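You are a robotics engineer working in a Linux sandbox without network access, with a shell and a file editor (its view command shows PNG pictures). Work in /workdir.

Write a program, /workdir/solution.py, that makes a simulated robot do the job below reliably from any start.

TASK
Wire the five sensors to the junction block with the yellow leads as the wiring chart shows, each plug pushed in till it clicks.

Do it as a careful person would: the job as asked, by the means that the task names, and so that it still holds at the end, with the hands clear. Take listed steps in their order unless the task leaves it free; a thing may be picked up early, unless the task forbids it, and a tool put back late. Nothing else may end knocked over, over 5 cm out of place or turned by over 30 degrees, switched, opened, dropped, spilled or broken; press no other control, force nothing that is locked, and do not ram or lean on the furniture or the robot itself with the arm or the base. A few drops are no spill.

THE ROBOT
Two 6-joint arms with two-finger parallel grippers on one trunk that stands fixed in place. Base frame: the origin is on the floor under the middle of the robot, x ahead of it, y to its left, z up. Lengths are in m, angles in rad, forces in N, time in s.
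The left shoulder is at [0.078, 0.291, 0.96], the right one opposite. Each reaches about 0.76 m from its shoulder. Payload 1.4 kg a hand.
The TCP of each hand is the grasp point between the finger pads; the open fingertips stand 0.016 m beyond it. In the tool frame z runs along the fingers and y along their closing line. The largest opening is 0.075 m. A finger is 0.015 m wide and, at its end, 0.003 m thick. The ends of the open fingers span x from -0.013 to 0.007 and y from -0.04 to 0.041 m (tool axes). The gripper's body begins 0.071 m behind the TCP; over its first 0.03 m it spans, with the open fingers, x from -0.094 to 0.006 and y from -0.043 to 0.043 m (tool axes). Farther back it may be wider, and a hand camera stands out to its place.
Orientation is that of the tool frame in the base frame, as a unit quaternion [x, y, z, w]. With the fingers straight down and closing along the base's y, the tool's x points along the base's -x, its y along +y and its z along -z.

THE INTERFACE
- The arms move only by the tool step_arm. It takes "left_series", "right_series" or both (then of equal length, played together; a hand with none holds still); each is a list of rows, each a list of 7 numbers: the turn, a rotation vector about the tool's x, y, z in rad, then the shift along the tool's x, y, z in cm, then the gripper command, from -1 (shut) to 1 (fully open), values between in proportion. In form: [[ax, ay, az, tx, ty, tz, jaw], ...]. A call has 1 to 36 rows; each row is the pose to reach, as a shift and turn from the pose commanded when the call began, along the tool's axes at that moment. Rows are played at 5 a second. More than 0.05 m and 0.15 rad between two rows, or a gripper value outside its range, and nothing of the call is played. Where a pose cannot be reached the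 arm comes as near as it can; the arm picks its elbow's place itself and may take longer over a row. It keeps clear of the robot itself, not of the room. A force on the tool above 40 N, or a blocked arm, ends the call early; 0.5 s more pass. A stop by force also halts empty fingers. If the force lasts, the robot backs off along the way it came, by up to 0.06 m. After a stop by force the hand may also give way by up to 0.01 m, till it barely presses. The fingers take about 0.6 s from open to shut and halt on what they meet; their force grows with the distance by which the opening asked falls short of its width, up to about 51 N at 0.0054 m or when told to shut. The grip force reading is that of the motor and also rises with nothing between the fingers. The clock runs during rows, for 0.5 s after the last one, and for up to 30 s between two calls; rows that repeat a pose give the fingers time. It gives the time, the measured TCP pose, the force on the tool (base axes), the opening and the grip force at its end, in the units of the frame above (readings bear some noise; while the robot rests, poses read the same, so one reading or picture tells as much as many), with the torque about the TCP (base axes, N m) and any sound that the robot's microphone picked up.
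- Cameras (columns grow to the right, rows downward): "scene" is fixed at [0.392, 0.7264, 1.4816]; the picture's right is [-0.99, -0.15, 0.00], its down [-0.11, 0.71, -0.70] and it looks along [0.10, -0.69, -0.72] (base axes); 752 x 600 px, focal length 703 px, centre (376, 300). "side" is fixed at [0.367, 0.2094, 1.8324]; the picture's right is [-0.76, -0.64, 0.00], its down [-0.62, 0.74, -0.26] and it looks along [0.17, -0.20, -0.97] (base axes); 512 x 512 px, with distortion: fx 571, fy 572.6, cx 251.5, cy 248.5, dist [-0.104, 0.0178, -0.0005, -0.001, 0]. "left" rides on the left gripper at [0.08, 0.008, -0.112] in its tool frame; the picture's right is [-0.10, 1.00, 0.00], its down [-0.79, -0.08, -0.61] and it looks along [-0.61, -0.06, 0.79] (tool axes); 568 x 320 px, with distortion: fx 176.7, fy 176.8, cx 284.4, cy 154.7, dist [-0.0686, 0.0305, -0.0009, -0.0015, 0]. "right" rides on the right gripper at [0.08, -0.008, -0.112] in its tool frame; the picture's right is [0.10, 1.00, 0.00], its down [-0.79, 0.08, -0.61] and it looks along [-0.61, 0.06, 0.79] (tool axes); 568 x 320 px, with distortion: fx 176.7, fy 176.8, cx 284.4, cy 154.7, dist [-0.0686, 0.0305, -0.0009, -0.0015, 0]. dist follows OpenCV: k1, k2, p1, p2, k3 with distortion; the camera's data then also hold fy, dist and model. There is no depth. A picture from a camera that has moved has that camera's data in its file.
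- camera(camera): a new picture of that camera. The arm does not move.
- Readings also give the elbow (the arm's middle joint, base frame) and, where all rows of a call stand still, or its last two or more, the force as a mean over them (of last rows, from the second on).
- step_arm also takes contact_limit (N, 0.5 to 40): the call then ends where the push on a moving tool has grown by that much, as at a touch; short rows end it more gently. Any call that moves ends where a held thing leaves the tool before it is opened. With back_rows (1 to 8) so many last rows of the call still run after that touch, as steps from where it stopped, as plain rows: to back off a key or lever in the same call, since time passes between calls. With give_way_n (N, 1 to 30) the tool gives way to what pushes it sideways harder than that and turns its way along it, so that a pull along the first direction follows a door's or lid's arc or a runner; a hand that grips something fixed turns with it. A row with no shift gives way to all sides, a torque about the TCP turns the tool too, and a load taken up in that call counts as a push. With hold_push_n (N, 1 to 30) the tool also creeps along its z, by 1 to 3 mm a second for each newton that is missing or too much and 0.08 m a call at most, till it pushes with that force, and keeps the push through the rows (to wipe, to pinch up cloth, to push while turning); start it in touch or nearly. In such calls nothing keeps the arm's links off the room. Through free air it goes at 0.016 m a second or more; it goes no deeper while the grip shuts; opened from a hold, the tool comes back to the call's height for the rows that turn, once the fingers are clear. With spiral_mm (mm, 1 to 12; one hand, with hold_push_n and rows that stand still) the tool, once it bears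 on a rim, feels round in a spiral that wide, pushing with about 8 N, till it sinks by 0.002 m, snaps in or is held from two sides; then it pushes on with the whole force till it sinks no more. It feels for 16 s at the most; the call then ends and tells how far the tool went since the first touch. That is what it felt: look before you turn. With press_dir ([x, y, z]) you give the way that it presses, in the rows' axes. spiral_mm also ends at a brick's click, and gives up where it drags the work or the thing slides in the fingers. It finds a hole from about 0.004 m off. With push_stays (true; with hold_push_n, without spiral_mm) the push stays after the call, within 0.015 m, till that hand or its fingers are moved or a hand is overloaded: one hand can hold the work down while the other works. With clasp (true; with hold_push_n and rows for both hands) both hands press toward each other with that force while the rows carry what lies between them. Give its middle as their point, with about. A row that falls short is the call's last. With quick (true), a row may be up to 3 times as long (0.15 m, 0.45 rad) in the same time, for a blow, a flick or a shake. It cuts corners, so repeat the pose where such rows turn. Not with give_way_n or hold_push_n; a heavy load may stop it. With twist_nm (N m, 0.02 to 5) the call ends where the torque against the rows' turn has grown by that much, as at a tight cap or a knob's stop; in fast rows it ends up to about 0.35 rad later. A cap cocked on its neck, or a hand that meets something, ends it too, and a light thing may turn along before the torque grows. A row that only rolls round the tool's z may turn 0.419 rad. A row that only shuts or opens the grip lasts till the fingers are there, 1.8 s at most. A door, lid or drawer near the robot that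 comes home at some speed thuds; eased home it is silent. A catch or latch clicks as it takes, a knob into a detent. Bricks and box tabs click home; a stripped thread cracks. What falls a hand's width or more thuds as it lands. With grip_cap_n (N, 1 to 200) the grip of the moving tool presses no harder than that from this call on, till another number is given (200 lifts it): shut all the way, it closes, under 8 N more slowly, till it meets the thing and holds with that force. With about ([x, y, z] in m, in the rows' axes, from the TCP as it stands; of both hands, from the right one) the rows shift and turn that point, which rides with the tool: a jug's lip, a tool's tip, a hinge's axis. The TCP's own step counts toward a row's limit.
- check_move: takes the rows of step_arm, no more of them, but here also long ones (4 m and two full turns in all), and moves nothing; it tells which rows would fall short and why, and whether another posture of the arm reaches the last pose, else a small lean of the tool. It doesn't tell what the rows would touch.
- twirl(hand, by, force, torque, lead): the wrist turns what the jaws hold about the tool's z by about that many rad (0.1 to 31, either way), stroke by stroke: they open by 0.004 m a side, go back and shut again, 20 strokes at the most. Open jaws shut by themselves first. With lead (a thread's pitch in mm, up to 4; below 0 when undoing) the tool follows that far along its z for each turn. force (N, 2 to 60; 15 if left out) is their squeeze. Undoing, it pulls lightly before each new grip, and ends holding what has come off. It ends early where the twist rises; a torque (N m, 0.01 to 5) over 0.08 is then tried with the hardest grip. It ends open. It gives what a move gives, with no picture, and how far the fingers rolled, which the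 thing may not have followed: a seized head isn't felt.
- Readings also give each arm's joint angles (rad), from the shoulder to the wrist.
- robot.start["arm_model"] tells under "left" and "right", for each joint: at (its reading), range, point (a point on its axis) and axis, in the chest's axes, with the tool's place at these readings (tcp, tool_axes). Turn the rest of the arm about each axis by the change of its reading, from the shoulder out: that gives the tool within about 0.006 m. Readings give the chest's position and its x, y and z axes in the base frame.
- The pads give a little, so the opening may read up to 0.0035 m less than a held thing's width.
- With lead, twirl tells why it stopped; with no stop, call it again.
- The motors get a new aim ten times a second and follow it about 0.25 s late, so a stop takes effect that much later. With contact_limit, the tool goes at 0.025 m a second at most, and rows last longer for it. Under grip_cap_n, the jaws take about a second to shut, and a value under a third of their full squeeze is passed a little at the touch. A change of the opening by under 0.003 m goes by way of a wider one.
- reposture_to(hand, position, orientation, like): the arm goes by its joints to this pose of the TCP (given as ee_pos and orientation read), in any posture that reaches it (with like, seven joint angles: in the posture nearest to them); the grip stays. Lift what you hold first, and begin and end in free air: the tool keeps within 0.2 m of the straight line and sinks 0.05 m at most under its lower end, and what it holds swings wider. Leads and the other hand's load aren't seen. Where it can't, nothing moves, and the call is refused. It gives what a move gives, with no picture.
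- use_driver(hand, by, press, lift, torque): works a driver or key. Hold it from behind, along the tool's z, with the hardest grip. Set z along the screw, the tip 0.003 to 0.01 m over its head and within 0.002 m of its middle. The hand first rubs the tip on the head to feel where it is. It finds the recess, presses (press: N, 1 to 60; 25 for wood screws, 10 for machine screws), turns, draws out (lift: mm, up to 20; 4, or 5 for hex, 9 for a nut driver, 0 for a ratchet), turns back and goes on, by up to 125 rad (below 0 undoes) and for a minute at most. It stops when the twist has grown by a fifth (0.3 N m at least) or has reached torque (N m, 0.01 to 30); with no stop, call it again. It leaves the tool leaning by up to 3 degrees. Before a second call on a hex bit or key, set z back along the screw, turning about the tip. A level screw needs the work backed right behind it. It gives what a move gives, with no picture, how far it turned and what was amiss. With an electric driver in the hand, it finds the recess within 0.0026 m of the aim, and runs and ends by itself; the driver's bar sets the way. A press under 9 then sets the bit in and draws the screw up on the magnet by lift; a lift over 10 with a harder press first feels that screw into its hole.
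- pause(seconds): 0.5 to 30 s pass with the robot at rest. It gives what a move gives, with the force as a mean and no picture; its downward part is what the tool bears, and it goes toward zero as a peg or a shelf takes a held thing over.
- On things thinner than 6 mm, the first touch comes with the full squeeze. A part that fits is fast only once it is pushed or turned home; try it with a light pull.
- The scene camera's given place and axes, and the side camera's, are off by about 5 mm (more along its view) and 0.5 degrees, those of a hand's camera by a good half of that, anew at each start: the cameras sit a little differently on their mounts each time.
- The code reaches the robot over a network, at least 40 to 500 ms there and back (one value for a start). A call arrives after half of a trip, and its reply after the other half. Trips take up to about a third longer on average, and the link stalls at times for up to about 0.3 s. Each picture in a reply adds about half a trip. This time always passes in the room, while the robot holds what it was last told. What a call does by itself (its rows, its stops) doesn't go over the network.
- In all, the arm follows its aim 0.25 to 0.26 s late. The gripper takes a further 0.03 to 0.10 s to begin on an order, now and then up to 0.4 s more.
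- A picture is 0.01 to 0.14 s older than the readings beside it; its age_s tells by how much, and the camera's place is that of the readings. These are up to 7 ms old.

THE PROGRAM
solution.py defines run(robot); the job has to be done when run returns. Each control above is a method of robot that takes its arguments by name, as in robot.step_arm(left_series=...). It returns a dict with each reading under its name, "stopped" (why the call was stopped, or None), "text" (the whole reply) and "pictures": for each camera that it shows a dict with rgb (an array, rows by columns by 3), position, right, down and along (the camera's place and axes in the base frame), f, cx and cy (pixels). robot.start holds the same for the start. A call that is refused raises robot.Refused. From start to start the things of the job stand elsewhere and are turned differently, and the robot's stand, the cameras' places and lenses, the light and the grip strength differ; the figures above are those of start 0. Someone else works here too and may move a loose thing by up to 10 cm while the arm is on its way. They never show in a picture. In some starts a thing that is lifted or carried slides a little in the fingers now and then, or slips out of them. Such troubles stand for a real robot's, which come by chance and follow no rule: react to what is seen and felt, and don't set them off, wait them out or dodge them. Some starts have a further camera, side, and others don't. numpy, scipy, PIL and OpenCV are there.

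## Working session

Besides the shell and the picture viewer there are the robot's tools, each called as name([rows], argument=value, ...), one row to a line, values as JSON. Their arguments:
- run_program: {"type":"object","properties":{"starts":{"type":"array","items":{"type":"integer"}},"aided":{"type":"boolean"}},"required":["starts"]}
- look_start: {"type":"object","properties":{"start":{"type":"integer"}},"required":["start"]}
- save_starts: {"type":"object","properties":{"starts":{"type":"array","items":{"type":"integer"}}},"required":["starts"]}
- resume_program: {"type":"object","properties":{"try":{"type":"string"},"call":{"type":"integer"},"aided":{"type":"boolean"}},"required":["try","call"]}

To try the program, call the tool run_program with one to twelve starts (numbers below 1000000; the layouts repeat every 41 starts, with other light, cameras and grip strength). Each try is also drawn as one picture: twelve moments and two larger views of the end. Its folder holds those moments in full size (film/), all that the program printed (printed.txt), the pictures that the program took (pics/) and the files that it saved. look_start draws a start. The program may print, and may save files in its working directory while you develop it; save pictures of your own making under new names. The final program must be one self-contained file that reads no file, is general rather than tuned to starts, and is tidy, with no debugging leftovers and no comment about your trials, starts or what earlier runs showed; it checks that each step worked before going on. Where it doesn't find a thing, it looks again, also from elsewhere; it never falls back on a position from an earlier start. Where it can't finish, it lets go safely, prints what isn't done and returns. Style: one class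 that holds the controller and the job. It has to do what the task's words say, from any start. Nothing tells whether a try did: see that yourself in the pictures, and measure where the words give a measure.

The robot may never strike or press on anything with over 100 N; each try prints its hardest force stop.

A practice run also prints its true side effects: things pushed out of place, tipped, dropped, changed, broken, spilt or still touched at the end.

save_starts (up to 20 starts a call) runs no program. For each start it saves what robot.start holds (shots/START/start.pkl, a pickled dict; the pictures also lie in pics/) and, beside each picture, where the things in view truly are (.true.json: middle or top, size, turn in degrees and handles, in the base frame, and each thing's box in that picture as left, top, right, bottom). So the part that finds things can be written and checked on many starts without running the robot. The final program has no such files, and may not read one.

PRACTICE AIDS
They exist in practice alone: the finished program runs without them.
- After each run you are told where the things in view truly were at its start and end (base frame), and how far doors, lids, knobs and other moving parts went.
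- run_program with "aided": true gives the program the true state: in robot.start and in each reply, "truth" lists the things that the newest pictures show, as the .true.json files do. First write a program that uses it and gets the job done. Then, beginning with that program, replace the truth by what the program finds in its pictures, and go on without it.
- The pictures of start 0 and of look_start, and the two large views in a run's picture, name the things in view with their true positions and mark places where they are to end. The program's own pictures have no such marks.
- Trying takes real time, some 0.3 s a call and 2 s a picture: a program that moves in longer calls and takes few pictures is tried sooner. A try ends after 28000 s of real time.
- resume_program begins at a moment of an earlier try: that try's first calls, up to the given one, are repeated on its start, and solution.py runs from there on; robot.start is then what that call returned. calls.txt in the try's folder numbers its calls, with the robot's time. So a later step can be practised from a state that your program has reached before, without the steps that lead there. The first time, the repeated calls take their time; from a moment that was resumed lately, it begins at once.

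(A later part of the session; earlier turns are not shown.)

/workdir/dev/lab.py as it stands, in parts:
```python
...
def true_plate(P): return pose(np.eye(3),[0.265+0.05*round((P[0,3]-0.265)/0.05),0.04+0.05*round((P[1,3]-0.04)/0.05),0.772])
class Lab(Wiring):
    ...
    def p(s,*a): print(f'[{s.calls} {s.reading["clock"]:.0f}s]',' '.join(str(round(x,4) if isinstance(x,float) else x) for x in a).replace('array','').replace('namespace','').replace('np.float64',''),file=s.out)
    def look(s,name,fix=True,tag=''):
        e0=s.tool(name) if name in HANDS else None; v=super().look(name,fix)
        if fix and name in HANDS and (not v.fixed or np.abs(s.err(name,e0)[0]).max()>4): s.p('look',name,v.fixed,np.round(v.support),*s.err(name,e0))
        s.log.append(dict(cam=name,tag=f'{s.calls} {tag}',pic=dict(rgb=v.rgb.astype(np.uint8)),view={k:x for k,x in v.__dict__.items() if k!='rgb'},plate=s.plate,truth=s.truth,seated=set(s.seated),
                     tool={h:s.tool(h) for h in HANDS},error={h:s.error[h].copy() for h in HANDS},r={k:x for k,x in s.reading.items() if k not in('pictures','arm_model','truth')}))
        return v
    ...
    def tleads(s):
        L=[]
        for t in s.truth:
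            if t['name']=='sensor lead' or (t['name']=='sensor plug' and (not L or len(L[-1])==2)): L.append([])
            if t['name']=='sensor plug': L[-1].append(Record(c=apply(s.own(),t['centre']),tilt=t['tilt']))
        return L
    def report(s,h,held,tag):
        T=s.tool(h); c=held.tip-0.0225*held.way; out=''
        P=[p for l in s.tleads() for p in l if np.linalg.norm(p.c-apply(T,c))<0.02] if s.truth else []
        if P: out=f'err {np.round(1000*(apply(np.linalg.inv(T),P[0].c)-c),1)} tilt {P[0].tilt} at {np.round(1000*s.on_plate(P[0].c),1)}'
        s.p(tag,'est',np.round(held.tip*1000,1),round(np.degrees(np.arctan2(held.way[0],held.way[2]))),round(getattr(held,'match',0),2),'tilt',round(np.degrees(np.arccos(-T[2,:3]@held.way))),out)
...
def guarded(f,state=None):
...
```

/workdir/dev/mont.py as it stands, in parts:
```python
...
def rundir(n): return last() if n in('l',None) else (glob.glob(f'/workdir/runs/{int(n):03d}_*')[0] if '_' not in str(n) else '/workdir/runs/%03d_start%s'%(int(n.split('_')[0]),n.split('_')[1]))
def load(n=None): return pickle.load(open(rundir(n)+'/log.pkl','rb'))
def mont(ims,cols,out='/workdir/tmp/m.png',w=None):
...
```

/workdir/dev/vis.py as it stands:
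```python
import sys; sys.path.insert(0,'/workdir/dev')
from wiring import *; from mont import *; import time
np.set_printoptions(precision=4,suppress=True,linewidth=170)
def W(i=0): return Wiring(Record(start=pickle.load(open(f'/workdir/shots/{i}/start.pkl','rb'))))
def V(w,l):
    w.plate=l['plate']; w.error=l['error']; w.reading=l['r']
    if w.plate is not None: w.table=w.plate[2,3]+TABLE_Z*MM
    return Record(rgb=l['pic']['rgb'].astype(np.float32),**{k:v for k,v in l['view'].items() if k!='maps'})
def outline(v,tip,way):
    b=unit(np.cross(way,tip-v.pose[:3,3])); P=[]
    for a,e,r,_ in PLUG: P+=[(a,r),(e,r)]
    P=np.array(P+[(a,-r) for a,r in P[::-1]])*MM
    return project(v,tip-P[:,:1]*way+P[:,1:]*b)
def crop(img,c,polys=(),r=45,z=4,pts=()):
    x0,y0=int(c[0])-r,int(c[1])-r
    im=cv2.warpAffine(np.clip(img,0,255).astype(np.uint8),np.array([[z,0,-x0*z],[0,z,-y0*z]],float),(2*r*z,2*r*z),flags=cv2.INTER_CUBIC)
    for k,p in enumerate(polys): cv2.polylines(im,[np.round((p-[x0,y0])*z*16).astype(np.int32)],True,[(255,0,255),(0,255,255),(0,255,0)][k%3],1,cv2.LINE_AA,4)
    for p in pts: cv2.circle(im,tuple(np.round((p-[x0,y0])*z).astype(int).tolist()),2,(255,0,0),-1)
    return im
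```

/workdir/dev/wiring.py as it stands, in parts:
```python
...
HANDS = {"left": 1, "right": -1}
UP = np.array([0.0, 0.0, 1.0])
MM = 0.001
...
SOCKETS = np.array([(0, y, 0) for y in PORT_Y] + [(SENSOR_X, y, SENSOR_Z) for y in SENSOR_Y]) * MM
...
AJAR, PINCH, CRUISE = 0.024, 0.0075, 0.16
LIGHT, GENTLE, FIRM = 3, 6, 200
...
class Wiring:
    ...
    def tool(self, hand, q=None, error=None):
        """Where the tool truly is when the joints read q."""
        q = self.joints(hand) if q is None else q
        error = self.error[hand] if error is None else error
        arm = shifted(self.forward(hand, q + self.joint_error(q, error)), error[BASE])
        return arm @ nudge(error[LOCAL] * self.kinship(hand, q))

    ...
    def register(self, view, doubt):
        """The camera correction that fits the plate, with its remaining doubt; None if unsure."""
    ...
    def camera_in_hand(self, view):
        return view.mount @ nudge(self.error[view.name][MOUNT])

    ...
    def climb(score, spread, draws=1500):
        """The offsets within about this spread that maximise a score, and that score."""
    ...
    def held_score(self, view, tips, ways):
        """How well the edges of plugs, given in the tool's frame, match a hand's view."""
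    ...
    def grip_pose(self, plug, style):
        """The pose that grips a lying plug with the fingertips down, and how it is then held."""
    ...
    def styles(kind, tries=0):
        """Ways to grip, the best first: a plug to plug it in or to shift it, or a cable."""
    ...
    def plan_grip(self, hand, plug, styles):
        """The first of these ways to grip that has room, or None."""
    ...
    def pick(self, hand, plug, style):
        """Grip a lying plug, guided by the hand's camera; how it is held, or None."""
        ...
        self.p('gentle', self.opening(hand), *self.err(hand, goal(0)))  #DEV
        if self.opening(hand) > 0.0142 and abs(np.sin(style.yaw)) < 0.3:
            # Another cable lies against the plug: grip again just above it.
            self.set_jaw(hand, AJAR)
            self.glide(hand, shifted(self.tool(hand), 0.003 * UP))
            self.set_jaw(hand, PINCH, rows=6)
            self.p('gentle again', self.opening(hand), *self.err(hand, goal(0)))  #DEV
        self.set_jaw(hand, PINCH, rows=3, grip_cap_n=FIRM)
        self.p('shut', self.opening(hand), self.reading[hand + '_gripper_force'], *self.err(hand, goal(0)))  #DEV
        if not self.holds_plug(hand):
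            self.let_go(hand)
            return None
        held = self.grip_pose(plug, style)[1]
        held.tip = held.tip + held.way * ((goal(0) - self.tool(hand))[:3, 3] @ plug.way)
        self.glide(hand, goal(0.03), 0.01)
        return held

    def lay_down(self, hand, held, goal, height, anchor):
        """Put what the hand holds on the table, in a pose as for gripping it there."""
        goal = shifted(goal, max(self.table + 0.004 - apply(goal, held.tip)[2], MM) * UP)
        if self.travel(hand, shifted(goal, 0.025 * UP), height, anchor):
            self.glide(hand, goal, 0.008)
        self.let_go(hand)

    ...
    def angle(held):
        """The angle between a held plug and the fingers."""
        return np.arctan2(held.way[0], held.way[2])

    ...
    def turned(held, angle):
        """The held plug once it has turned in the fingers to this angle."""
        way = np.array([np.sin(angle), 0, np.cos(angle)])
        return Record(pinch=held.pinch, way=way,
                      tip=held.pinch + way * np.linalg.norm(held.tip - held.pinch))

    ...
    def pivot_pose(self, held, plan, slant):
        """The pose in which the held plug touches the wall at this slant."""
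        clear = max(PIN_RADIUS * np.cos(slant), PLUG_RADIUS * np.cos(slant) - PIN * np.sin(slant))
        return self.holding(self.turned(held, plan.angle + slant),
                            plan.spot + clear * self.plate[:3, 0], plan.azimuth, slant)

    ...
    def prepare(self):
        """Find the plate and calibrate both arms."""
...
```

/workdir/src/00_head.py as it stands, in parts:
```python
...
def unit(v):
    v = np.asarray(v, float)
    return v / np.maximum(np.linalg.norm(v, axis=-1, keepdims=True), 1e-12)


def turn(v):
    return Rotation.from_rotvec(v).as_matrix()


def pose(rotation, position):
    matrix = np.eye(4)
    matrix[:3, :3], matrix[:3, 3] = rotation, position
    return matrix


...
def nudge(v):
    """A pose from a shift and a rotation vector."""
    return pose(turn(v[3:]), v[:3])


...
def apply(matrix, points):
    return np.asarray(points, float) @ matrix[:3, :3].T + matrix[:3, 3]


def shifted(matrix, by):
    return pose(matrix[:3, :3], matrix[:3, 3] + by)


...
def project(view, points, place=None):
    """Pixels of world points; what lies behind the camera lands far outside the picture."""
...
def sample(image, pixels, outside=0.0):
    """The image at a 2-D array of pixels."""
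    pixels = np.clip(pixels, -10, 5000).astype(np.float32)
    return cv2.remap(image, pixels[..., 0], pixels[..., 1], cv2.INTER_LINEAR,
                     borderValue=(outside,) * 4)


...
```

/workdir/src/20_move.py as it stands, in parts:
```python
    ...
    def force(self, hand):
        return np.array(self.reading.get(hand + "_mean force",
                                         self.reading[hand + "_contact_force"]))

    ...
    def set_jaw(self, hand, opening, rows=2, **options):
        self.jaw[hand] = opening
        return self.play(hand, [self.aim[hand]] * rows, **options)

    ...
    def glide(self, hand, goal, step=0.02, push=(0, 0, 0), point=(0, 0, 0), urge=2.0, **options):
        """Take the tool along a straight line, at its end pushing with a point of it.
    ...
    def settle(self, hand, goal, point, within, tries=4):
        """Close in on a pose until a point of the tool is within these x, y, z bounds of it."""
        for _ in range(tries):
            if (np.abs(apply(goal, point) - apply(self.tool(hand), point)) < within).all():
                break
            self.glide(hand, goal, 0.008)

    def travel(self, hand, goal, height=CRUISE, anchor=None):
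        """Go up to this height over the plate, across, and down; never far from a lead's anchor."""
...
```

View /workdir/tmp/m.png

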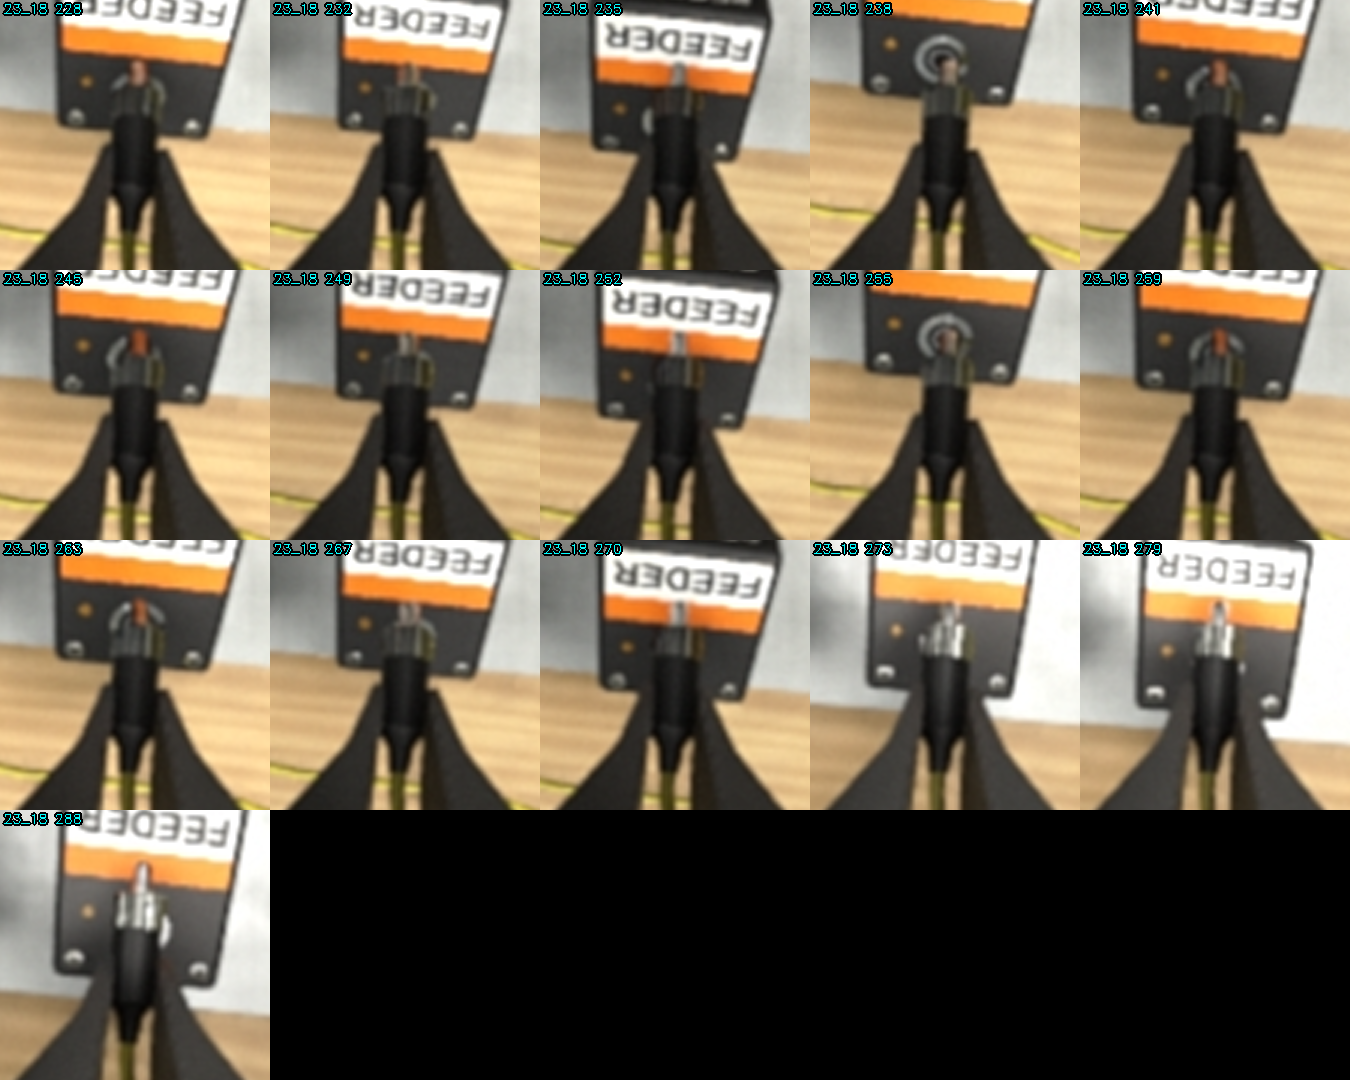

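```bash
cd /workdir; for s in 2 7 12 18 5; do echo == $s; awk '/PLUG/{sock=$4} /shut/{op=$4" "$5} /seen est/{seen=$0; sub(/.*err/,"",seen); sub(/tilt.*/,"",seen)} / pivot [0-9]/{pv=$1" "$4" "$5" "$6" "$7; f=1} /over est/{if(f){x=$0; sub(/.*over est/,"",x); sub(/ at .*/,"",x); print sock,"|",op,"|",seen,"|",pv,"|",x; f=0}}' runs/023_start$s/out.txt; done
```

```text
== 2
0 | 0.0122 31.9 |  [-2.1  1.   5.3]  | [42 2.3 0.0 0.0133 5.0 |  [17.7 -1.1 37.8] 28 0 tilt 1 err [-4.1  0.4  4.4] tilt 4
7 | 0.0122 30.8 |  [-1.1 -2.   3.5]  | [91 2.8 0.0 0.0129 4.8 |  [13.4  2.1 41.6] 22 0 tilt 1 err [ 0.3 -2.4  3.3] tilt 0
4 | 0.0122 35.9 |  [-0.8 -2.   2.4]  | [154 2.3 0.0231 0.0129 5.4 |  [14.2  1.9 42.6] 23 0 tilt 1 err [ 1.1 -2.4  2.7] tilt 2
8 | 0.0122 31.9 |  [1.7 2.2 0.1]  | [200 2.8 0.0 0.0133 5.6 |  [12.1 -1.4 40.3] 22 0 tilt 1 err [-5.5  1.   5.4] tilt 1
3 | 0.0126 32.4 |  [1.7 1.5 0.1]  | [244 2.3 0.0278 0.0133 4.5 |  [13.6 -0.5 42.6] 23 0 tilt 1 err [-1.2  0.6  2.1] tilt 8
6 | 0.0126 53.6 |  [-0.5 -1.8  0.5]  | [291 2.3 0.0495 0.0129 4.6 |  [14.7  2.  43. ] 25 0 tilt 0 err [ 0.8 -2.5  4.2] tilt 1
1 | 0.0122 35.8 |  [1.4 2.1 0.1]  | [334 2.3 0.0531 0.0133 5.0 |  [14.4 -1.6 43. ] 25 0 tilt 1 err [-1.5  1.1  1.1] tilt 9
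5 | 0.0133 36.3 |  [ 1.7 -2.4  1.3]  | [400 2.8 0.0003 0.0136 4.0 |  [13.5  2.  44.6] 22 0 tilt 0 err [ 1.  -2.2  5.6] tilt 1
2 | 0.0122 32.5 |  [ 1.4 -1.8  2.3]  | [485 3.3 0.0252 0.0129 4.2 |  [14.5  2.4 43. ] 23 0 tilt 0 err [ 2.  -2.7  0.6] tilt 3
9 | 0.0129 53.6 |  [1.4 1.2 0.2]  | [601 2.8 0.0 0.0133 2.5 |  [11.5 -0.3 37.7] 22 0 tilt 0 err [-5.2 -0.1  7.8] tilt 17
== 7
0 | 0.0124 30.0 |  [-1.5  1.9  4. ]  | [42 2.3 0.0542 0.0131 5.0 |  [12.1 -0.7 42.8] 19 0 tilt 1 err [-0.5  1.   2. ] tilt 9
7 | 0.0124 30.1 |  [-1.5 -0.9  2.4]  | [87 2.3 0.0 0.0131 4.6 |  [10.  -1.5 42.9] 16 0 tilt 1 err [-3.3  1.   3.1] tilt 10
7 | 0.0125 33.4 |  [-0.2 -0.9  1. ]  | [228 3.3 0.0 0.0132 6.8 |  [ 9.2 -1.1 38.6] 16 0 tilt 1 err [-2.1  1.1  3. ] tilt 9
4 | 0.0124 30.0 |  [-0.6 -2.1  2.4]  | [273 1.8 0.0501 0.0131 4.4 |  [14.6 -0.3 41.2] 25 0 tilt 1 err [-2.2  0.2  2.5] tilt 11
8 | 0.0124 32.3 |  [0.5 2.  0.5]  | [316 2.3 0.0318 0.0132 4.2 |  [ 7.3 -0.7 42.7] 12 0 tilt 1 err [-2.5  0.5  4.4] tilt 11
8 | 0.0124 33.4 |  [ 1.2  0.6 -2.7]  | [472 3.8 0.0549 0.0132 6.1 |  [ 7.5 -0.1 41.2] 13 0 tilt 0 err [-0.7  0.3 -0.6] tilt 8
3 | 0.0124 32.2 |  [0.5 2.  1.1]  | [532 1.8 0.0 0.0132 4.8 |  [15.5 -0.4 38.8] 28 0 tilt 1 err [-1.3 -0.3  3.3] tilt 11
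6 | 0.0124 30.5 |  [-0.6 -1.4  0.7]  | [575 2.8 0.0596 0.0131 4.8 |  [11.7 -0.9 42.2] 19 0 tilt 1 err [-1.1  0.8  3.6] tilt 16
== 12
0 | 0.0123 39.5 |  [ 1.8  1.5 -1. ]  | [125 5.8 0.0 0.0132 4.8 |  [ 5.8 -0.5 39. ] 10 0 tilt 1 err [-6.6  0.5  3.7] tilt 9
== 18
0 | 0.0122 57.2 |  [-0.8  0.6  3.7]  | [43 2.8 0.0 0.013 6.4 |  [12.6  0.2 41.2] 22 0 tilt 0 err [-1.9 -0.3  2.7] tilt 4
7 | 0.0122 57.5 |  [ 0.4 -2.4  0.8]  | [122 2.8 0.0402 0.013 6.7 |  [14.7  1.7 42.1] 24 0 tilt 0 err [-0.3 -1.2  1.5] tilt 9
4 | 0.0122 49.8 |  [-2.  -1.6  2.3]  | [166 3.3 0.0 0.013 4.6 |  [13.5  0.9 42.3] 22 0 tilt 2 err [ 1.6 -1.   0.3] tilt 13
8 | 0.0122 56.7 |  [-2.6  1.1  5.6]  | [211 3.8 0.0278 0.013 6.0 |  [13.5  0.4 41.2] 23 0 tilt 0 err [ 0.3 -1.2  4. ] tilt 19
8 | 0.013 56.0 |  [1.3 1.4 0.8]  | [401 2.3 0.0 0.0133 2.8 |  [12.5 -0.3 40.6] 22 0 tilt 0 err [-2.2 -0.5  9.2] tilt 13
== 5
0 | 0.0125 39.3 |  [-2.9  1.2  5.6]  | [41 1.8 0.0572 0.013 6.4 |  [14.1  0.  40.7] 25 0 tilt 0 err [-2.7 -0.5  4.1] tilt 15
7 | 0.0122 52.0 |  [-1.1 -1.1  1.5]  | [83 2.3 0.0 0.013 3.8 |  [13.4  1.2 42.5] 22 0 tilt 0 err [-0.6 -1.7  3.8] tilt 1
4 | 0.0122 42.3 |  [-1.5 -1.6  2.2]  | [128 2.8 0.0 0.013 4.9 |  [12.9  1.3 42.3] 22 0 tilt 1 err [-1.8 -1.9  2.3] tilt 3
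8 | 0.0127 51.7 |  [-0.2  1.6  1.4]  | [175 2.3 0.0 0.013 3.9 |  [12.4 -0.8 43.3] 22 0 tilt 1 err [-1.9  0.8  4.8] tilt 15
8 | 0.0122 37.1 |  [-2.   1.7  6.4]  | [317 1.8 0.0288 0.013 4.7 |  [14.3 -0.3 43.6] 23 0 tilt 1 err [-1.2  0.   5.5] tilt 15
8 | 0.0122 52.1 |  [ 2.2 -2.5 -0.1]  | [490 3.8 0.0 0.0133 5.1 |  [11.   0.9 37.1] 22 0 tilt 0 err [-2.4 -1.3  4.5] tilt 14
```

```bash
cd /workdir; cat > dev/ov.py <<'E'
import sys,re; sys.path.insert(0,'/workdir/dev')
from vis import *
# first 'over' picture after each pivot
ims=[]
for r in sys.argv[2:]:
    calls={}; f=0
    for l in open(rundir(r)+'/out.txt'):
        if ' pivot ' in l: f=1
        if 'over est' in l and f: calls[int(l[1:].split()[0])]=l.split('tilt')[-1].split()[0]; f=0
    for l in load(r):
        c=int(l['tag'].split()[0])
        if c in calls: ims.append(lab(crop(l['pic']['rgb'],(285,130),r=45,z=3)[:,45:-45],f'{r} {c} t{calls[c]}'))
mont(ims,int(sys.argv[1]))
E
python3 dev/ov.py 10 23_2 23_7 23_12 23_18 23_5
```

```text
(no output)
```

View /workdir/tmp/m.png

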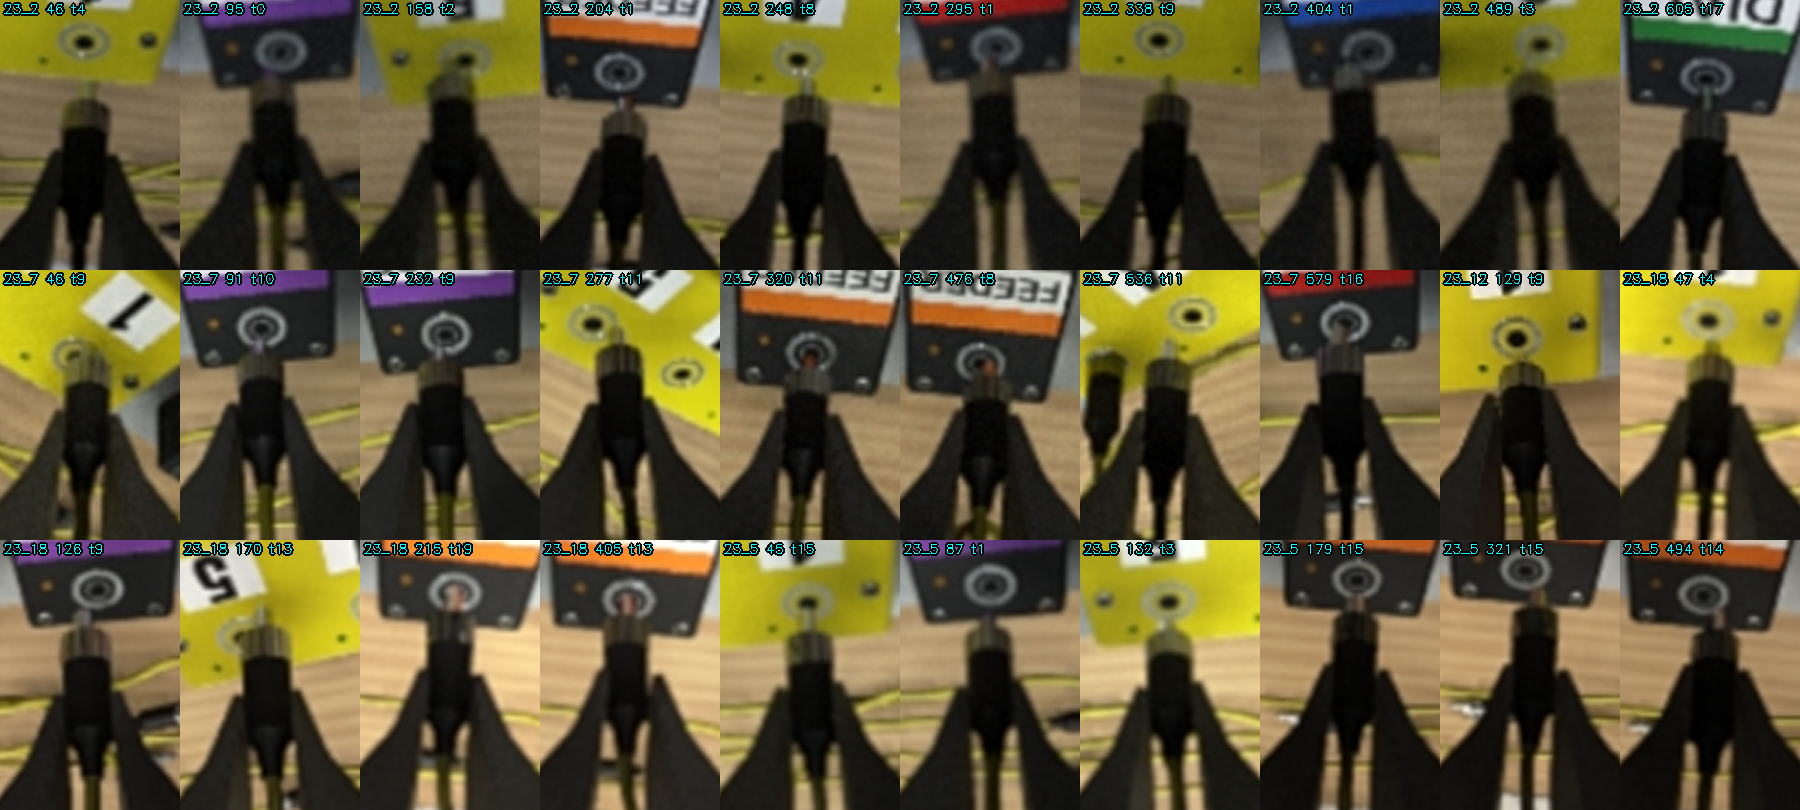

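```bash
cd /workdir; cat > dev/hd.py <<'E'
# dataset of held-plug pictures with truth -> tmp/held.pkl
import sys; sys.path.insert(0,'/workdir/dev')
from vis import *
from lab import true_plate
D=[]
for r in sys.argv[1:]:
    L=load(r); w=W(0); grp=0; last=None
    tags={}
    for ln in open(rundir(r)+'/out.txt'):
        if ' est ' in ln: tags[int(ln[1:].split()[0])]=ln.split()[2]
    for l in L:
        h=l['cam']
        if not(h in HANDS and 0.0115<l['view']['opening']<0.0138 and l['plate'] is not None): last=None; continue
        v=V(w,l); fixed=v.fixed
        if not fixed:
            f=w.register(v,np.diag([0.003]*3+[0.012]*3)**2)
            if f: v.pose=v.pose@nudge(f[0]); fixed=True
        eye=w.camera_in_hand(v); T=v.pose@np.linalg.inv(eye); M=np.linalg.inv(T)@w.plate@np.linalg.inv(true_plate(w.plate))
        P=[(apply(M,t['centre']),t['tilt']) for t in l['truth'] if t['name']=='sensor plug']; P=sorted([p for p in P if np.linalg.norm(p[0]-[0.005,0,0.02])<0.02],key=lambda p:abs(p[0][1]))
        if not P: continue
        c,tilt=P[0]; n=int(l['tag'].split()[0]); v.rgb=v.rgb.astype(np.uint8)
        D.append(dict(run=r,n=n,tag=tags.get(n,''),view=v,eye=eye,T=T,c=c,tilt=tilt,down=np.degrees(np.arctan2(-T[2,0],-T[2,2])),fixed=fixed,error=l['error'],plate=l['plate'],r=l['r']))
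pickle.dump(D,open('tmp/held.pkl','wb')); print(len(D))
E
time python3 dev/hd.py 23_2 23_7 23_12 23_18 23_5 22_2 22_7 22_12 22_18
cat > dev/t5.py <<'E'
import sys; sys.path.insert(0,'/workdir/dev')
from vis import *
D=pickle.load(open('tmp/held.pkl','rb')); ims=[]
S=[d for d in D if d['tag']=='felt' and d['tilt']<25]
seen={}
for d in S:
    k=(d['run'],d['n']//40)
    if k in seen: continue
    seen[k]=1
    im=255*(d['view'].rgb/255.)**0.5
    ims.append(lab(crop(im,(285,135),r=42,z=5)[:,120:-120],f"{d['run']} {d['n']} {d['down']:.0f}+{d['tilt']}"))
mont(ims[:30],10)
E
python3 dev/t5.py
```

```text
618
real	1m1.936s
user	0m55.298s
sys	0m6.713s
```

View /workdir/tmp/m.png

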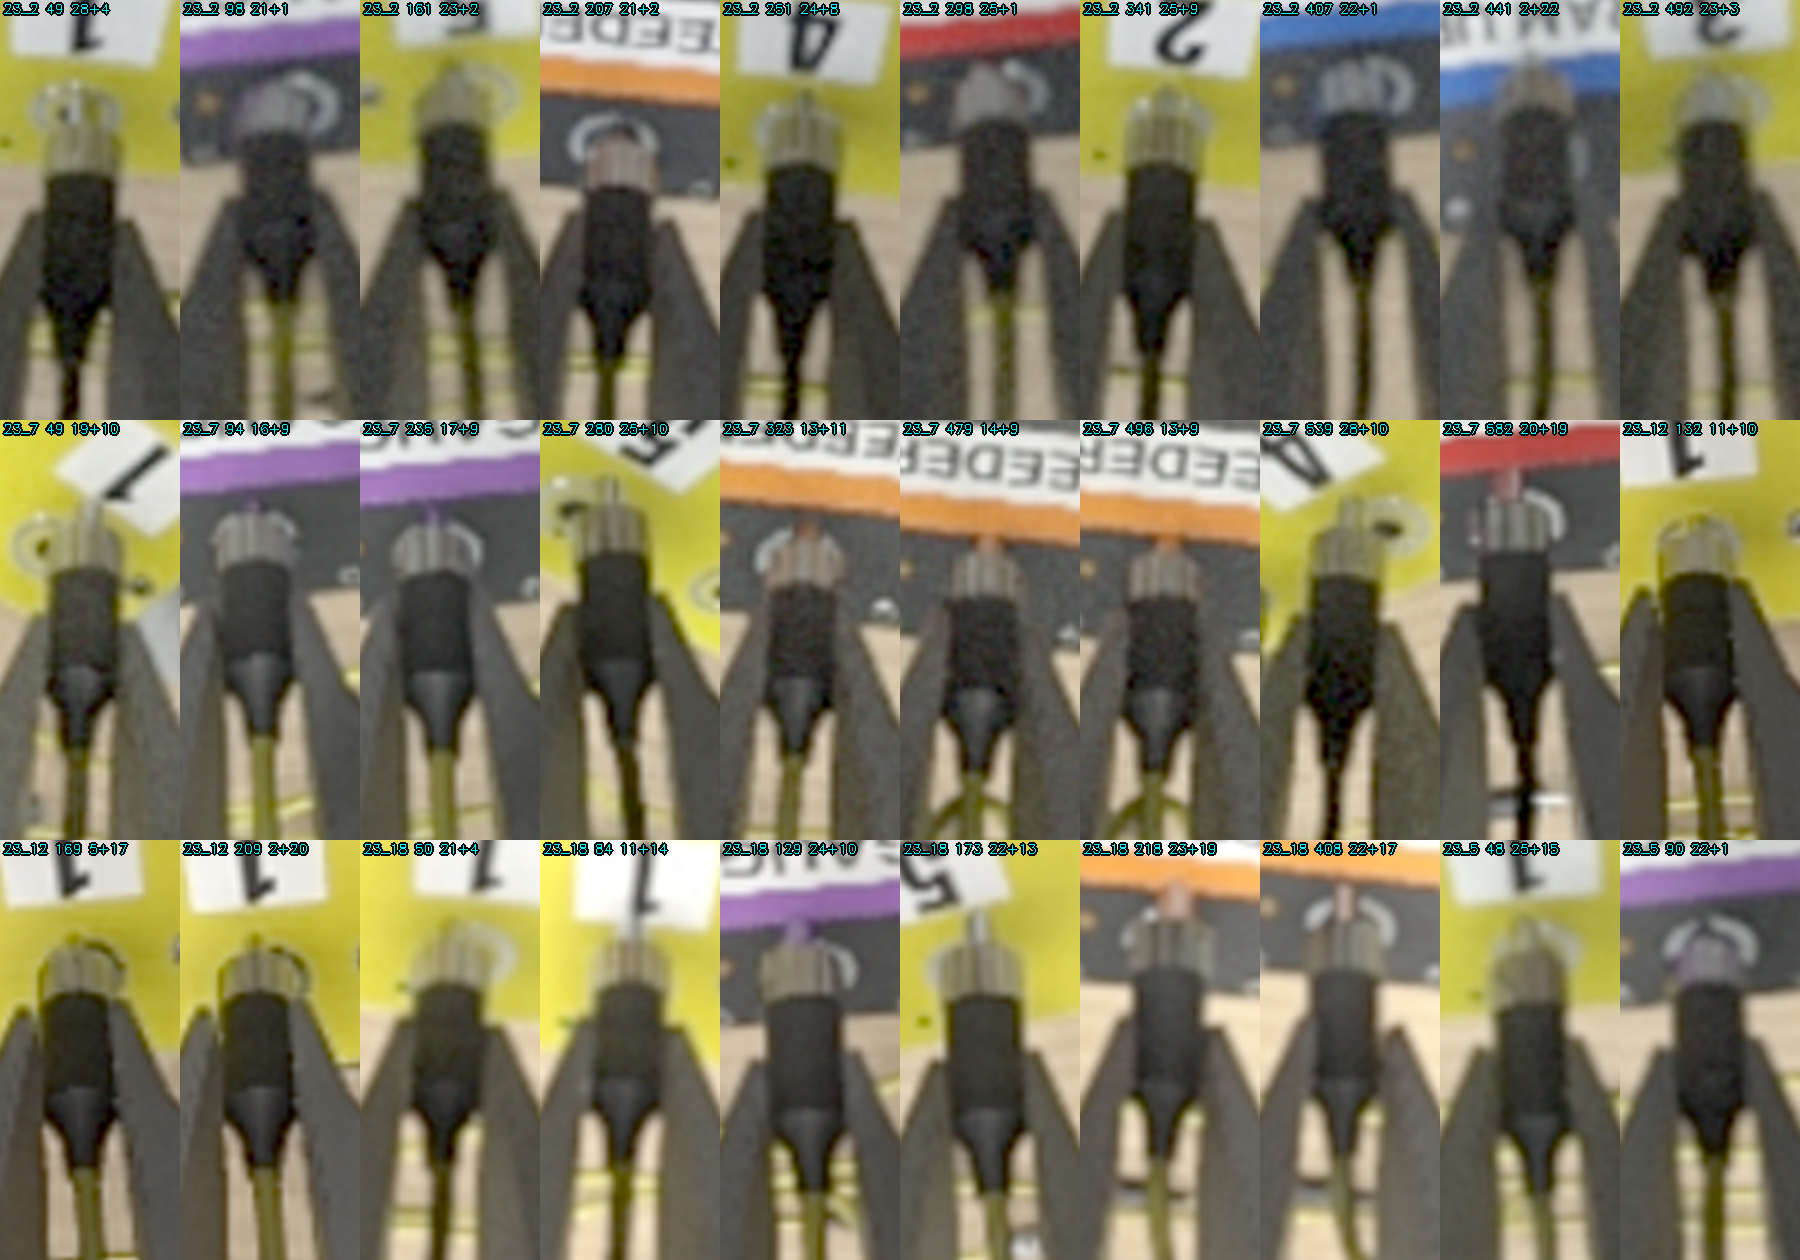

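```bash
cd /workdir; cat > dev/pr.py <<'E'
import sys,re; sys.path.insert(0,'/workdir/dev')
from mont import rundir
for r in sys.argv[1:]:
    cur=None
    for l in open(rundir(r)+'/out.txt'):
        if 'PLUG' in l: sock=l.split()[3]
        if 'touch est' in l:
            t=int(l.split('tilt')[-1].split()[0]) if 'err' in l else 99; cur=f"{r} {l.split()[0][1:]} s{sock} tilt {t} "+re.sub(r'[ .]+',' ',l.split(' at ')[-1].strip())+' :'
        if cur and ' press ' in l: cur+=' '+re.findall(r'\[([^\]]*)\]',l)[1].split()[2]
        if cur and('snap' in l or 'failed' in l):
            if t<21: print(cur,'SNAP' if 'snap' in l else '')
            cur=None
E
python3 dev/pr.py 23_2 23_7 23_18 23_5 | cut -c1-100
```

```text
23_2 58 s0 tilt 10 [ 3 84 21 ] : -2.9 -5.3 -7.5 -7.7 SNAP
23_2 107 s7 tilt 3 [ 5 165 30 ] : -0.3 -1.3 -2.4 
23_2 124 s7 tilt 4 [ 3 165 29 ] : -2.8 -4.9 -7.6 SNAP
23_2 168 s4 tilt 4 [ 1 -84 21 ] : -2.6 -5.1 -7. SNAP
23_2 214 s8 tilt 7 [ 4 -185 30 ] : -1.4 -4. -6.2 SNAP
23_2 260 s3 tilt 9 [ 2 -42 22 ] : -2.5 -4.4 -7. -8.4 SNAP
23_2 304 s6 tilt 3 [ 3 235 30 ] : -2.4 -4.6 -7.5 SNAP
23_2 348 s1 tilt 9 [ 2 42 20 ] : -2.8 -5.5 -7.9 -9. SNAP
23_2 413 s5 tilt 8 [ 0 305 30 ] : -1.4 -1.6 -2.6 
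23_2 449 s5 tilt 13 [ 5 306 30 ] : -1.7 -3.6 -5.4 -6.3 SNAP
23_2 501 s2 tilt 2 [ 0 1 22 ] : -1.9 -5. SNAP
23_7 56 s0 tilt 8 [ 2 87 22 ] : -3.5 -5.9 -8.4 -9.9 SNAP
23_7 244 s7 tilt 7 [ 4 165 29 ] : -1.8 -3.3 -5.8 -7. SNAP
23_7 286 s4 tilt 10 [ 2 -81 22 ] : -1.9 -4.3 -6. -6.9 SNAP
23_7 485 s8 tilt 9 [ 1 -187 30 ] : -1. -1.4 -2.1 
23_7 503 s8 tilt 1 [ 2 -185 30 ] : -2.3 -4.4 -7.5 SNAP
23_7 545 s3 tilt 10 [ 2 -45 21 ] : -3.4 -4.6 -6.8 -7.5 SNAP
23_18 56 s0 tilt 7 [ 2 81 22 ] : -0.3 -1.7 -3. 
23_18 73 s0 tilt 14 [-0 83 22 ] : -1.2 -1.6 -3. 
23_18 91 s0 tilt 15 [ 4 84 22 ] : -2.1 -3.8 -6.9 -7.6 -8.1 SNAP
23_18 135 s7 tilt 9 [ 3 165 29 ] : -3.1 -4.6 -7.1 -8.1 SNAP
23_18 181 s4 tilt 6 [ 1 -85 22 ] : -4.2 -7.2 SNAP
23_5 54 s0 tilt 6 [ 2 82 21 ] : -2.6 -3.8 -7.6 SNAP
23_5 99 s7 tilt 5 [ 3 165 29 ] : -2.6 -4.4 -6. SNAP
23_5 144 s4 tilt 9 [ 2 -84 21 ] : -2. -3.9 -5.4 -6.8 SNAP
23_5 331 s8 tilt 17 [ 6 -186 28 ] : -2.4 -3.6 -5.1 -5.8 -6.4 -7.8 -7.7 -8.7 
23_5 506 s8 tilt 15 [ 2 -187 30 ] : 0.3 -0.5 -1.8 
```

```bash
cd /workdir; cat > dev/t6.py <<'E'
import sys; sys.path.insert(0,'/workdir/dev')
from vis import *
D=pickle.load(open('tmp/held.pkl','rb')); w=W(0); B={}
for d in D:
    if not d['fixed'] or d['tag'] not in('over','felt','touch',''): continue
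    v=d['view']; v.rgb=v.rgb.astype(np.float32); w.error=d['error']; phi=np.radians(d['down']+d['tilt'])
    if phi>1.2: continue
    way=np.array([np.sin(phi),0,np.cos(phi)]); tip=d['c']+0.0225*way; ray=unit(tip-d['eye'][:3,3]); up=np.cross([0,1,0],ray)
    o,m=w.climb(lambda o: w.held_score(v,tip+o[:,:1]*up+o[:,1:2]*[0,1,0],way+0*o[:,:1]),np.array([0.003,0.004]),300)
    tip=tip+o[0]*up+o[1]*np.array([0,1,0]); d['tip']=tip; d['phi']=phi; d['o']=o
    S,Y=np.meshgrid(np.arange(-8,60,0.125),np.arange(-11,11,0.125),indexing='ij')
    im=sample(v.rgb,project(v,tip-S[...,None]*MM*way+Y[...,None]*MM*np.array([0,1,0]),d['eye']))
    B.setdefault(int(np.degrees(phi)//6),[]).append(im/np.percentile(v.rgb[...,1],75))
print({k*6:len(B[k]) for k in sorted(B)}); O=np.array([d['o'] for d in D if 'o' in d]); print(O.mean(0),O.std(0))
ims=[]
for k in sorted(B):
    im=np.clip(220*np.mean(B[k],0)**0.55,0,255).astype(np.uint8)
    for s in range(0,60,10): im[(s+8)*8,:12]=(255,0,0)
    for s in range(5,60,10): im[(s+8)*8,:6]=(255,0,0)
    ims.append(lab(im,k*6+3))
mont(ims,10)
for d in D: d['view'].rgb=d['view'].rgb.astype(np.uint8)
pickle.dump(D,open('tmp/held.pkl','wb'))
E
python3 dev/t6.py
```

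```text
{6: 5, 18: 70, 24: 47, 30: 89, 36: 81, 42: 14, 48: 3, 54: 4, 60: 10, 66: 11}
[-0.      0.0001] [0.0006 0.0005]
```

View /workdir/tmp/m.png

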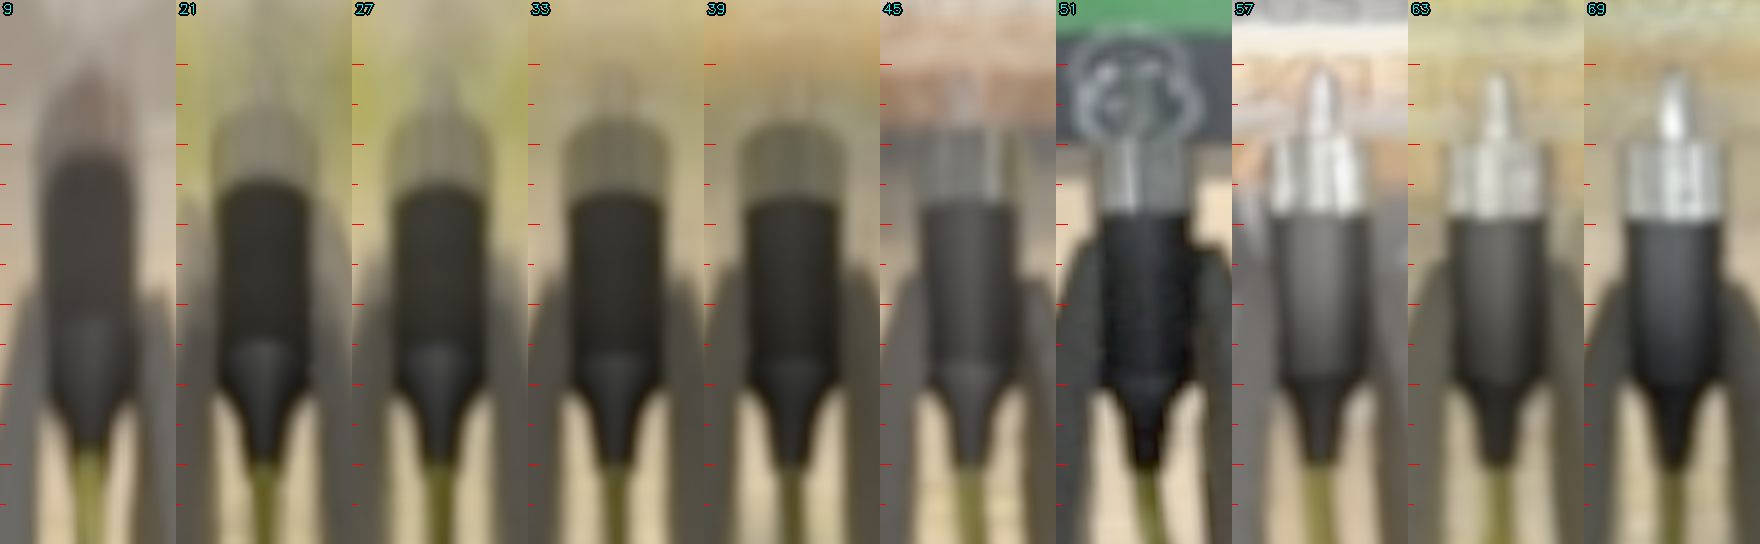

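```bash
cd /workdir; cat > dev/t7.py <<'E'
import sys; sys.path.insert(0,'/workdir/dev')
from vis import *
D=[d for d in pickle.load(open('tmp/held.pkl','rb')) if 'tip' in d and d['tilt']<35 and d['tag'] in('over','felt','')]; w=W(0)
def steps(img,v,eye,tips,ways,rows,reach=1.0):
    along,facing,across,ahead,outward=(np.array(rows,float)*MM).T[:,:,None]
    tips,ways=tips[:,None],ways[:,None]; rays=unit(tips-along*ways-eye[:3,3]); sides=unit(np.cross(ways,rays))
    P=tips-along*ways+facing*np.cross(ways,sides)+across*sides; N=(ahead*np.cross(rays,sides)+outward*sides)*reach
    return sample(img,project(v,P+N,eye))-sample(img,project(v,P-N,eye))
front=[(19,5.8*np.cos(a),5.8*np.sin(a),1,0) for a in np.linspace(-.8,.8,7)]
collar=[(10,6.3*np.cos(a),6.3*np.sin(a),1,0) for a in(-1,-.8,-.6,.6,.8,1)]
body=[(s,0,q*5.8,0,q) for s in range(19,27,2) for q in(1,-1)]
cone=[(s,0,q*r,-.4,q*.9) for s,r in((40.5,5.0),(41.5,4.45),(42.5,3.9)) for q in(1,-1)]
boot=[(s,0,q*r,-.1,q) for s,r in((45,3.2),(47,2.95),(49,2.7)) for q in(1,-1)]
end=[(50.8,1.8,y,-1,0) for y in(-.7,0,.7)]
tipe=[(0.3,0,y,1,0) for y in(-.5,.5)]
R=[]
for d in D:
    v=d['view']; rgb=v.rgb.astype(np.float32); eye=d['eye']; lv=np.percentile(rgb[...,1],75); A=np.tanh(rgb/lv).astype(np.float32); Lg=np.log(rgb/lv+0.1).astype(np.float32)
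    way=np.array([np.sin(d['phi']),0,np.cos(d['phi'])]); ray=unit(d['tip']-eye[:3,3]); up=np.cross([0,1,0],ray); face=np.cross([0,1,0],way)
    p0=d['tip']-0.019*way+0.005*face
    def plugs(o):
        ways=turn(o[:,2:]*[0,1,0])@way; return p0+o[:,:1]*up+o[:,1:2]*[0,1,0]+0.019*ways-0.005*np.cross([0,1,0],ways),ways
    o,m=w.climb(lambda o:steps(A,v,eye,*plugs(o),front+front+body+boot).mean((1,2)),np.array([.002,.002,0]),200)
    a=np.radians(np.arange(-25,25.1,1)); T,Wy=plugs(np.c_[np.tile(o[:2],(len(a),1)),a])
    e=steps(Lg,v,eye,T,Wy,end,1.3)
    R.append(dict(cone=steps(A,v,eye,T,Wy,cone).mean((1,2)),boot=steps(A,v,eye,T,Wy,boot).mean((1,2)),end=e[...,:2].mean((1,2)),chroma=(e@[.5,.5,-1]).mean(1),
        collar=np.abs(steps(A,v,eye,T,Wy,collar)).mean((1,2)),tip=np.abs(steps(A,v,eye,T,Wy,tipe)).mean((1,2)),run=d['run'],n=d['n'],phi=np.degrees(d['phi']),tilt=d['tilt'],hand=v.name))
pickle.dump(R,open('tmp/feat.pkl','wb'))
E
python3 dev/t7.py; cat > dev/t8.py <<'E'
import pickle,numpy as np
R=pickle.load(open('/workdir/tmp/feat.pkl','rb')); a=np.arange(-25,25.1,1); print(len(R))
F={'cone':lambda r:r['cone'],'end':lambda r:r['end'],'chroma':lambda r:r['chroma'],'collar':lambda r:r['collar'],'tip':lambda r:r['tip'],'all':lambda r:2*r['cone']+r['boot']+r['end']+r['chroma']+2*r['collar']+r['tip']}
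for k,f in F.items():
    e=np.array([a[f(r).argmax()] for r in R]); print(k,np.percentile(e,[2,10,25,50,75,90,98]))
G={}
for r in R: G.setdefault((r['run'],r['hand']),[]).append(r)
for g,rs in G.items(): print(g,len(rs),*[f"{k} {np.median([a[f(r).argmax()] for r in rs]):.0f}±{np.std([a[f(r).argmax()] for r in rs]):.0f}" for k,f in F.items()],'| end peak %.2f'%np.median([r['end'].max() for r in rs]))
E
python3 dev/t8.py
```

```text
223
cone [-2.56  1.    3.    8.   14.   16.   18.56]
end [-7.  -3.8 -1.   2.  14.5 25.  25. ]
chroma [-10.56  -5.    -2.     1.     3.     9.    17.12]
collar [-11.  -7.  -6.  -2.  15.  25.  25.]
tip [-24.56 -21.   -14.5    2.    17.    24.    25.  ]
all [-5.   -2.8  -1.    1.    3.    6.8  15.56]
('23_2', 'right') 15 cone 7±6 end 17±16 chroma 3±9 collar -3±11 tip 6±17 all 1±5 | end peak 0.63
('23_2', 'left') 24 cone 16±3 end -1±3 chroma -2±4 collar 16±13 tip 8±12 all 0±4 | end peak 0.72
('23_7', 'right') 14 cone 14±6 end 3±9 chroma 0±2 collar 11±14 tip 13±14 all 2±2 | end peak 0.70
('23_7', 'left') 10 cone 10±4 end 8±9 chroma 0±6 collar 14±11 tip 7±13 all 4±5 | end peak 0.66
('23_12', 'left') 18 cone 14±1 end 2±1 chroma 1±1 collar -6±9 tip 14±13 all 3±2 | end peak 0.87
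('23_18', 'right') 22 cone 0±7 end 6±8 chroma -4±5 collar -3±11 tip 10±16 all 2±4 | end peak 0.60
('23_18', 'left') 6 cone 3±2 end 10±11 chroma 2±6 collar 2±12 tip 6±12 all 0±7 | end peak 0.77
('23_5', 'left') 9 cone 12±7 end -1±5 chroma -4±8 collar -2±14 tip 11±9 all 0±2 | end peak 0.66
('23_5', 'right') 54 cone 4±2 end -1±10 chroma 4±5 collar 4±13 tip -18±18 all 2±5 | end peak 0.53
('22_2', 'right') 1 cone 2±0 end 6±0 chroma -4±0 collar -3±0 tip -25±0 all 1±0 | end peak 0.41
('22_2', 'left') 8 cone 9±1 end -1±9 chroma -5±2 collar -6±5 tip -2±11 all -2±1 | end peak 0.63
('22_7', 'right') 12 cone 3±8 end 6±6 chroma -2±8 collar -4±2 tip -2±15 all -2±2 | end peak 0.65
('22_7', 'left') 8 cone 9±5 end 10±10 chroma 2±2 collar -6±1 tip -2±16 all -0±8 | end peak 0.56
('22_12', 'right') 1 cone -5±0 end 0±0 chroma -4±0 collar 0±0 tip 0±0 all -1±0 | end peak 0.56
('22_18', 'right') 12 cone 9±10 end 24±11 chroma -1±5 collar -5±9 tip -11±10 all 0±3 | end peak 0.67
('22_18', 'left') 9 cone 8±2 end 20±12 chroma 2±7 collar -5±2 tip -1±12 all 0±5 | end peak 0.82
```

```bash
cd /workdir; cp solution.py dev/sol_job.py; cat > solution.py <<'E'
import sys; sys.path.insert(0,'/workdir/dev')
from lab import *
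from sol_job import survey
def job(w):
    w.cams=[]; w.p(w.prepare()); done=[]
    for hand,socket,depth,tries,cap in (('left',7,0.026,0,3),('right',8,0.026,0,3),('left',7,0.024,1,3),('right',8,0.026,0,6)):
        v,L=survey(w)
        P=[(w.plan_grip(hand,p,w.styles('plug',tries)),p) for l in L for p in l if p.waist[1]*HANDS[hand]>-0.05]; P=[x for x in P if x[0]]
        if not P: continue
        style,p=min(P,key=lambda x:x[0].cost+x[1].waist[0]); w.p('PICK',hand,style.tilt,style.yaw,style.lean,cap)
        held=w.pick(hand,p,style)
        if not held: continue
        w.look(hand); w.report(hand,held,'lifted')
        place=SOCKETS[socket]; plan=Record(spot=apply(w.plate,[0.02-place[0],place[1],place[2]-depth]),azimuth=0,angle=0.38)
        out,slant=w.plate[:3,0],w.angle(held)-plan.angle
        start=w.pivot_pose(held,plan,slant); w.travel(hand,shifted(start,0.012*out+0.012*UP)); w.look(hand); w.report(hand,held,'wall')
        w.settle(hand,shifted(start,0.003*out),held.tip,(0.004,0.004,0.002),2); w.set_jaw(hand,PINCH,rows=4,grip_cap_n=cap)
        flat=apply(w.pivot_pose(held,plan,0),held.pinch); up=w.turned(held,plan.angle)
        for k,push in enumerate(np.arange(0.8,7.4,0.6)):
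            if not w.glide(hand,w.pivot_pose(held,plan,max(slant-0.3*(k+1),0)),0.003,-push*out,held.tip): break
            d=np.round(1000*(apply(w.tool(hand),held.pinch)-flat),1); v=w.look(hand,False)
            f=w.register(v,np.diag([0.003]*3+[0.012]*3)**2); T=v.pose@(nudge(f[0]) if f else np.eye(4))@np.linalg.inv(w.camera_in_hand(v))
            t=min([q for l in w.tleads() for q in l],key=lambda q:np.linalg.norm(q.c-T[:3,3]))
            w.p('push %.1f'%push,d[[0,2]],np.round(1000*(apply(T,held.pinch)-flat),1)[[0,2]],int(bool(f)),'tilt',t.tilt,np.round(1000*(apply(np.linalg.inv(T),t.c)-up.tip+0.0225*up.way))[[0,2]],round(w.force(hand)[0],1),w.reading[hand+'_gripper_force'])
            if d[0]<-9: break
        w.set_jaw(hand,0,rows=3,grip_cap_n=FIRM); w.glide(hand,shifted(w.tool(hand),0.006*out),0.01)
        w.lay_down(hand,up,w.grip_pose(p,style)[0],0.05,None)
run=guarded(job)
E
```

```text
(no output)
```

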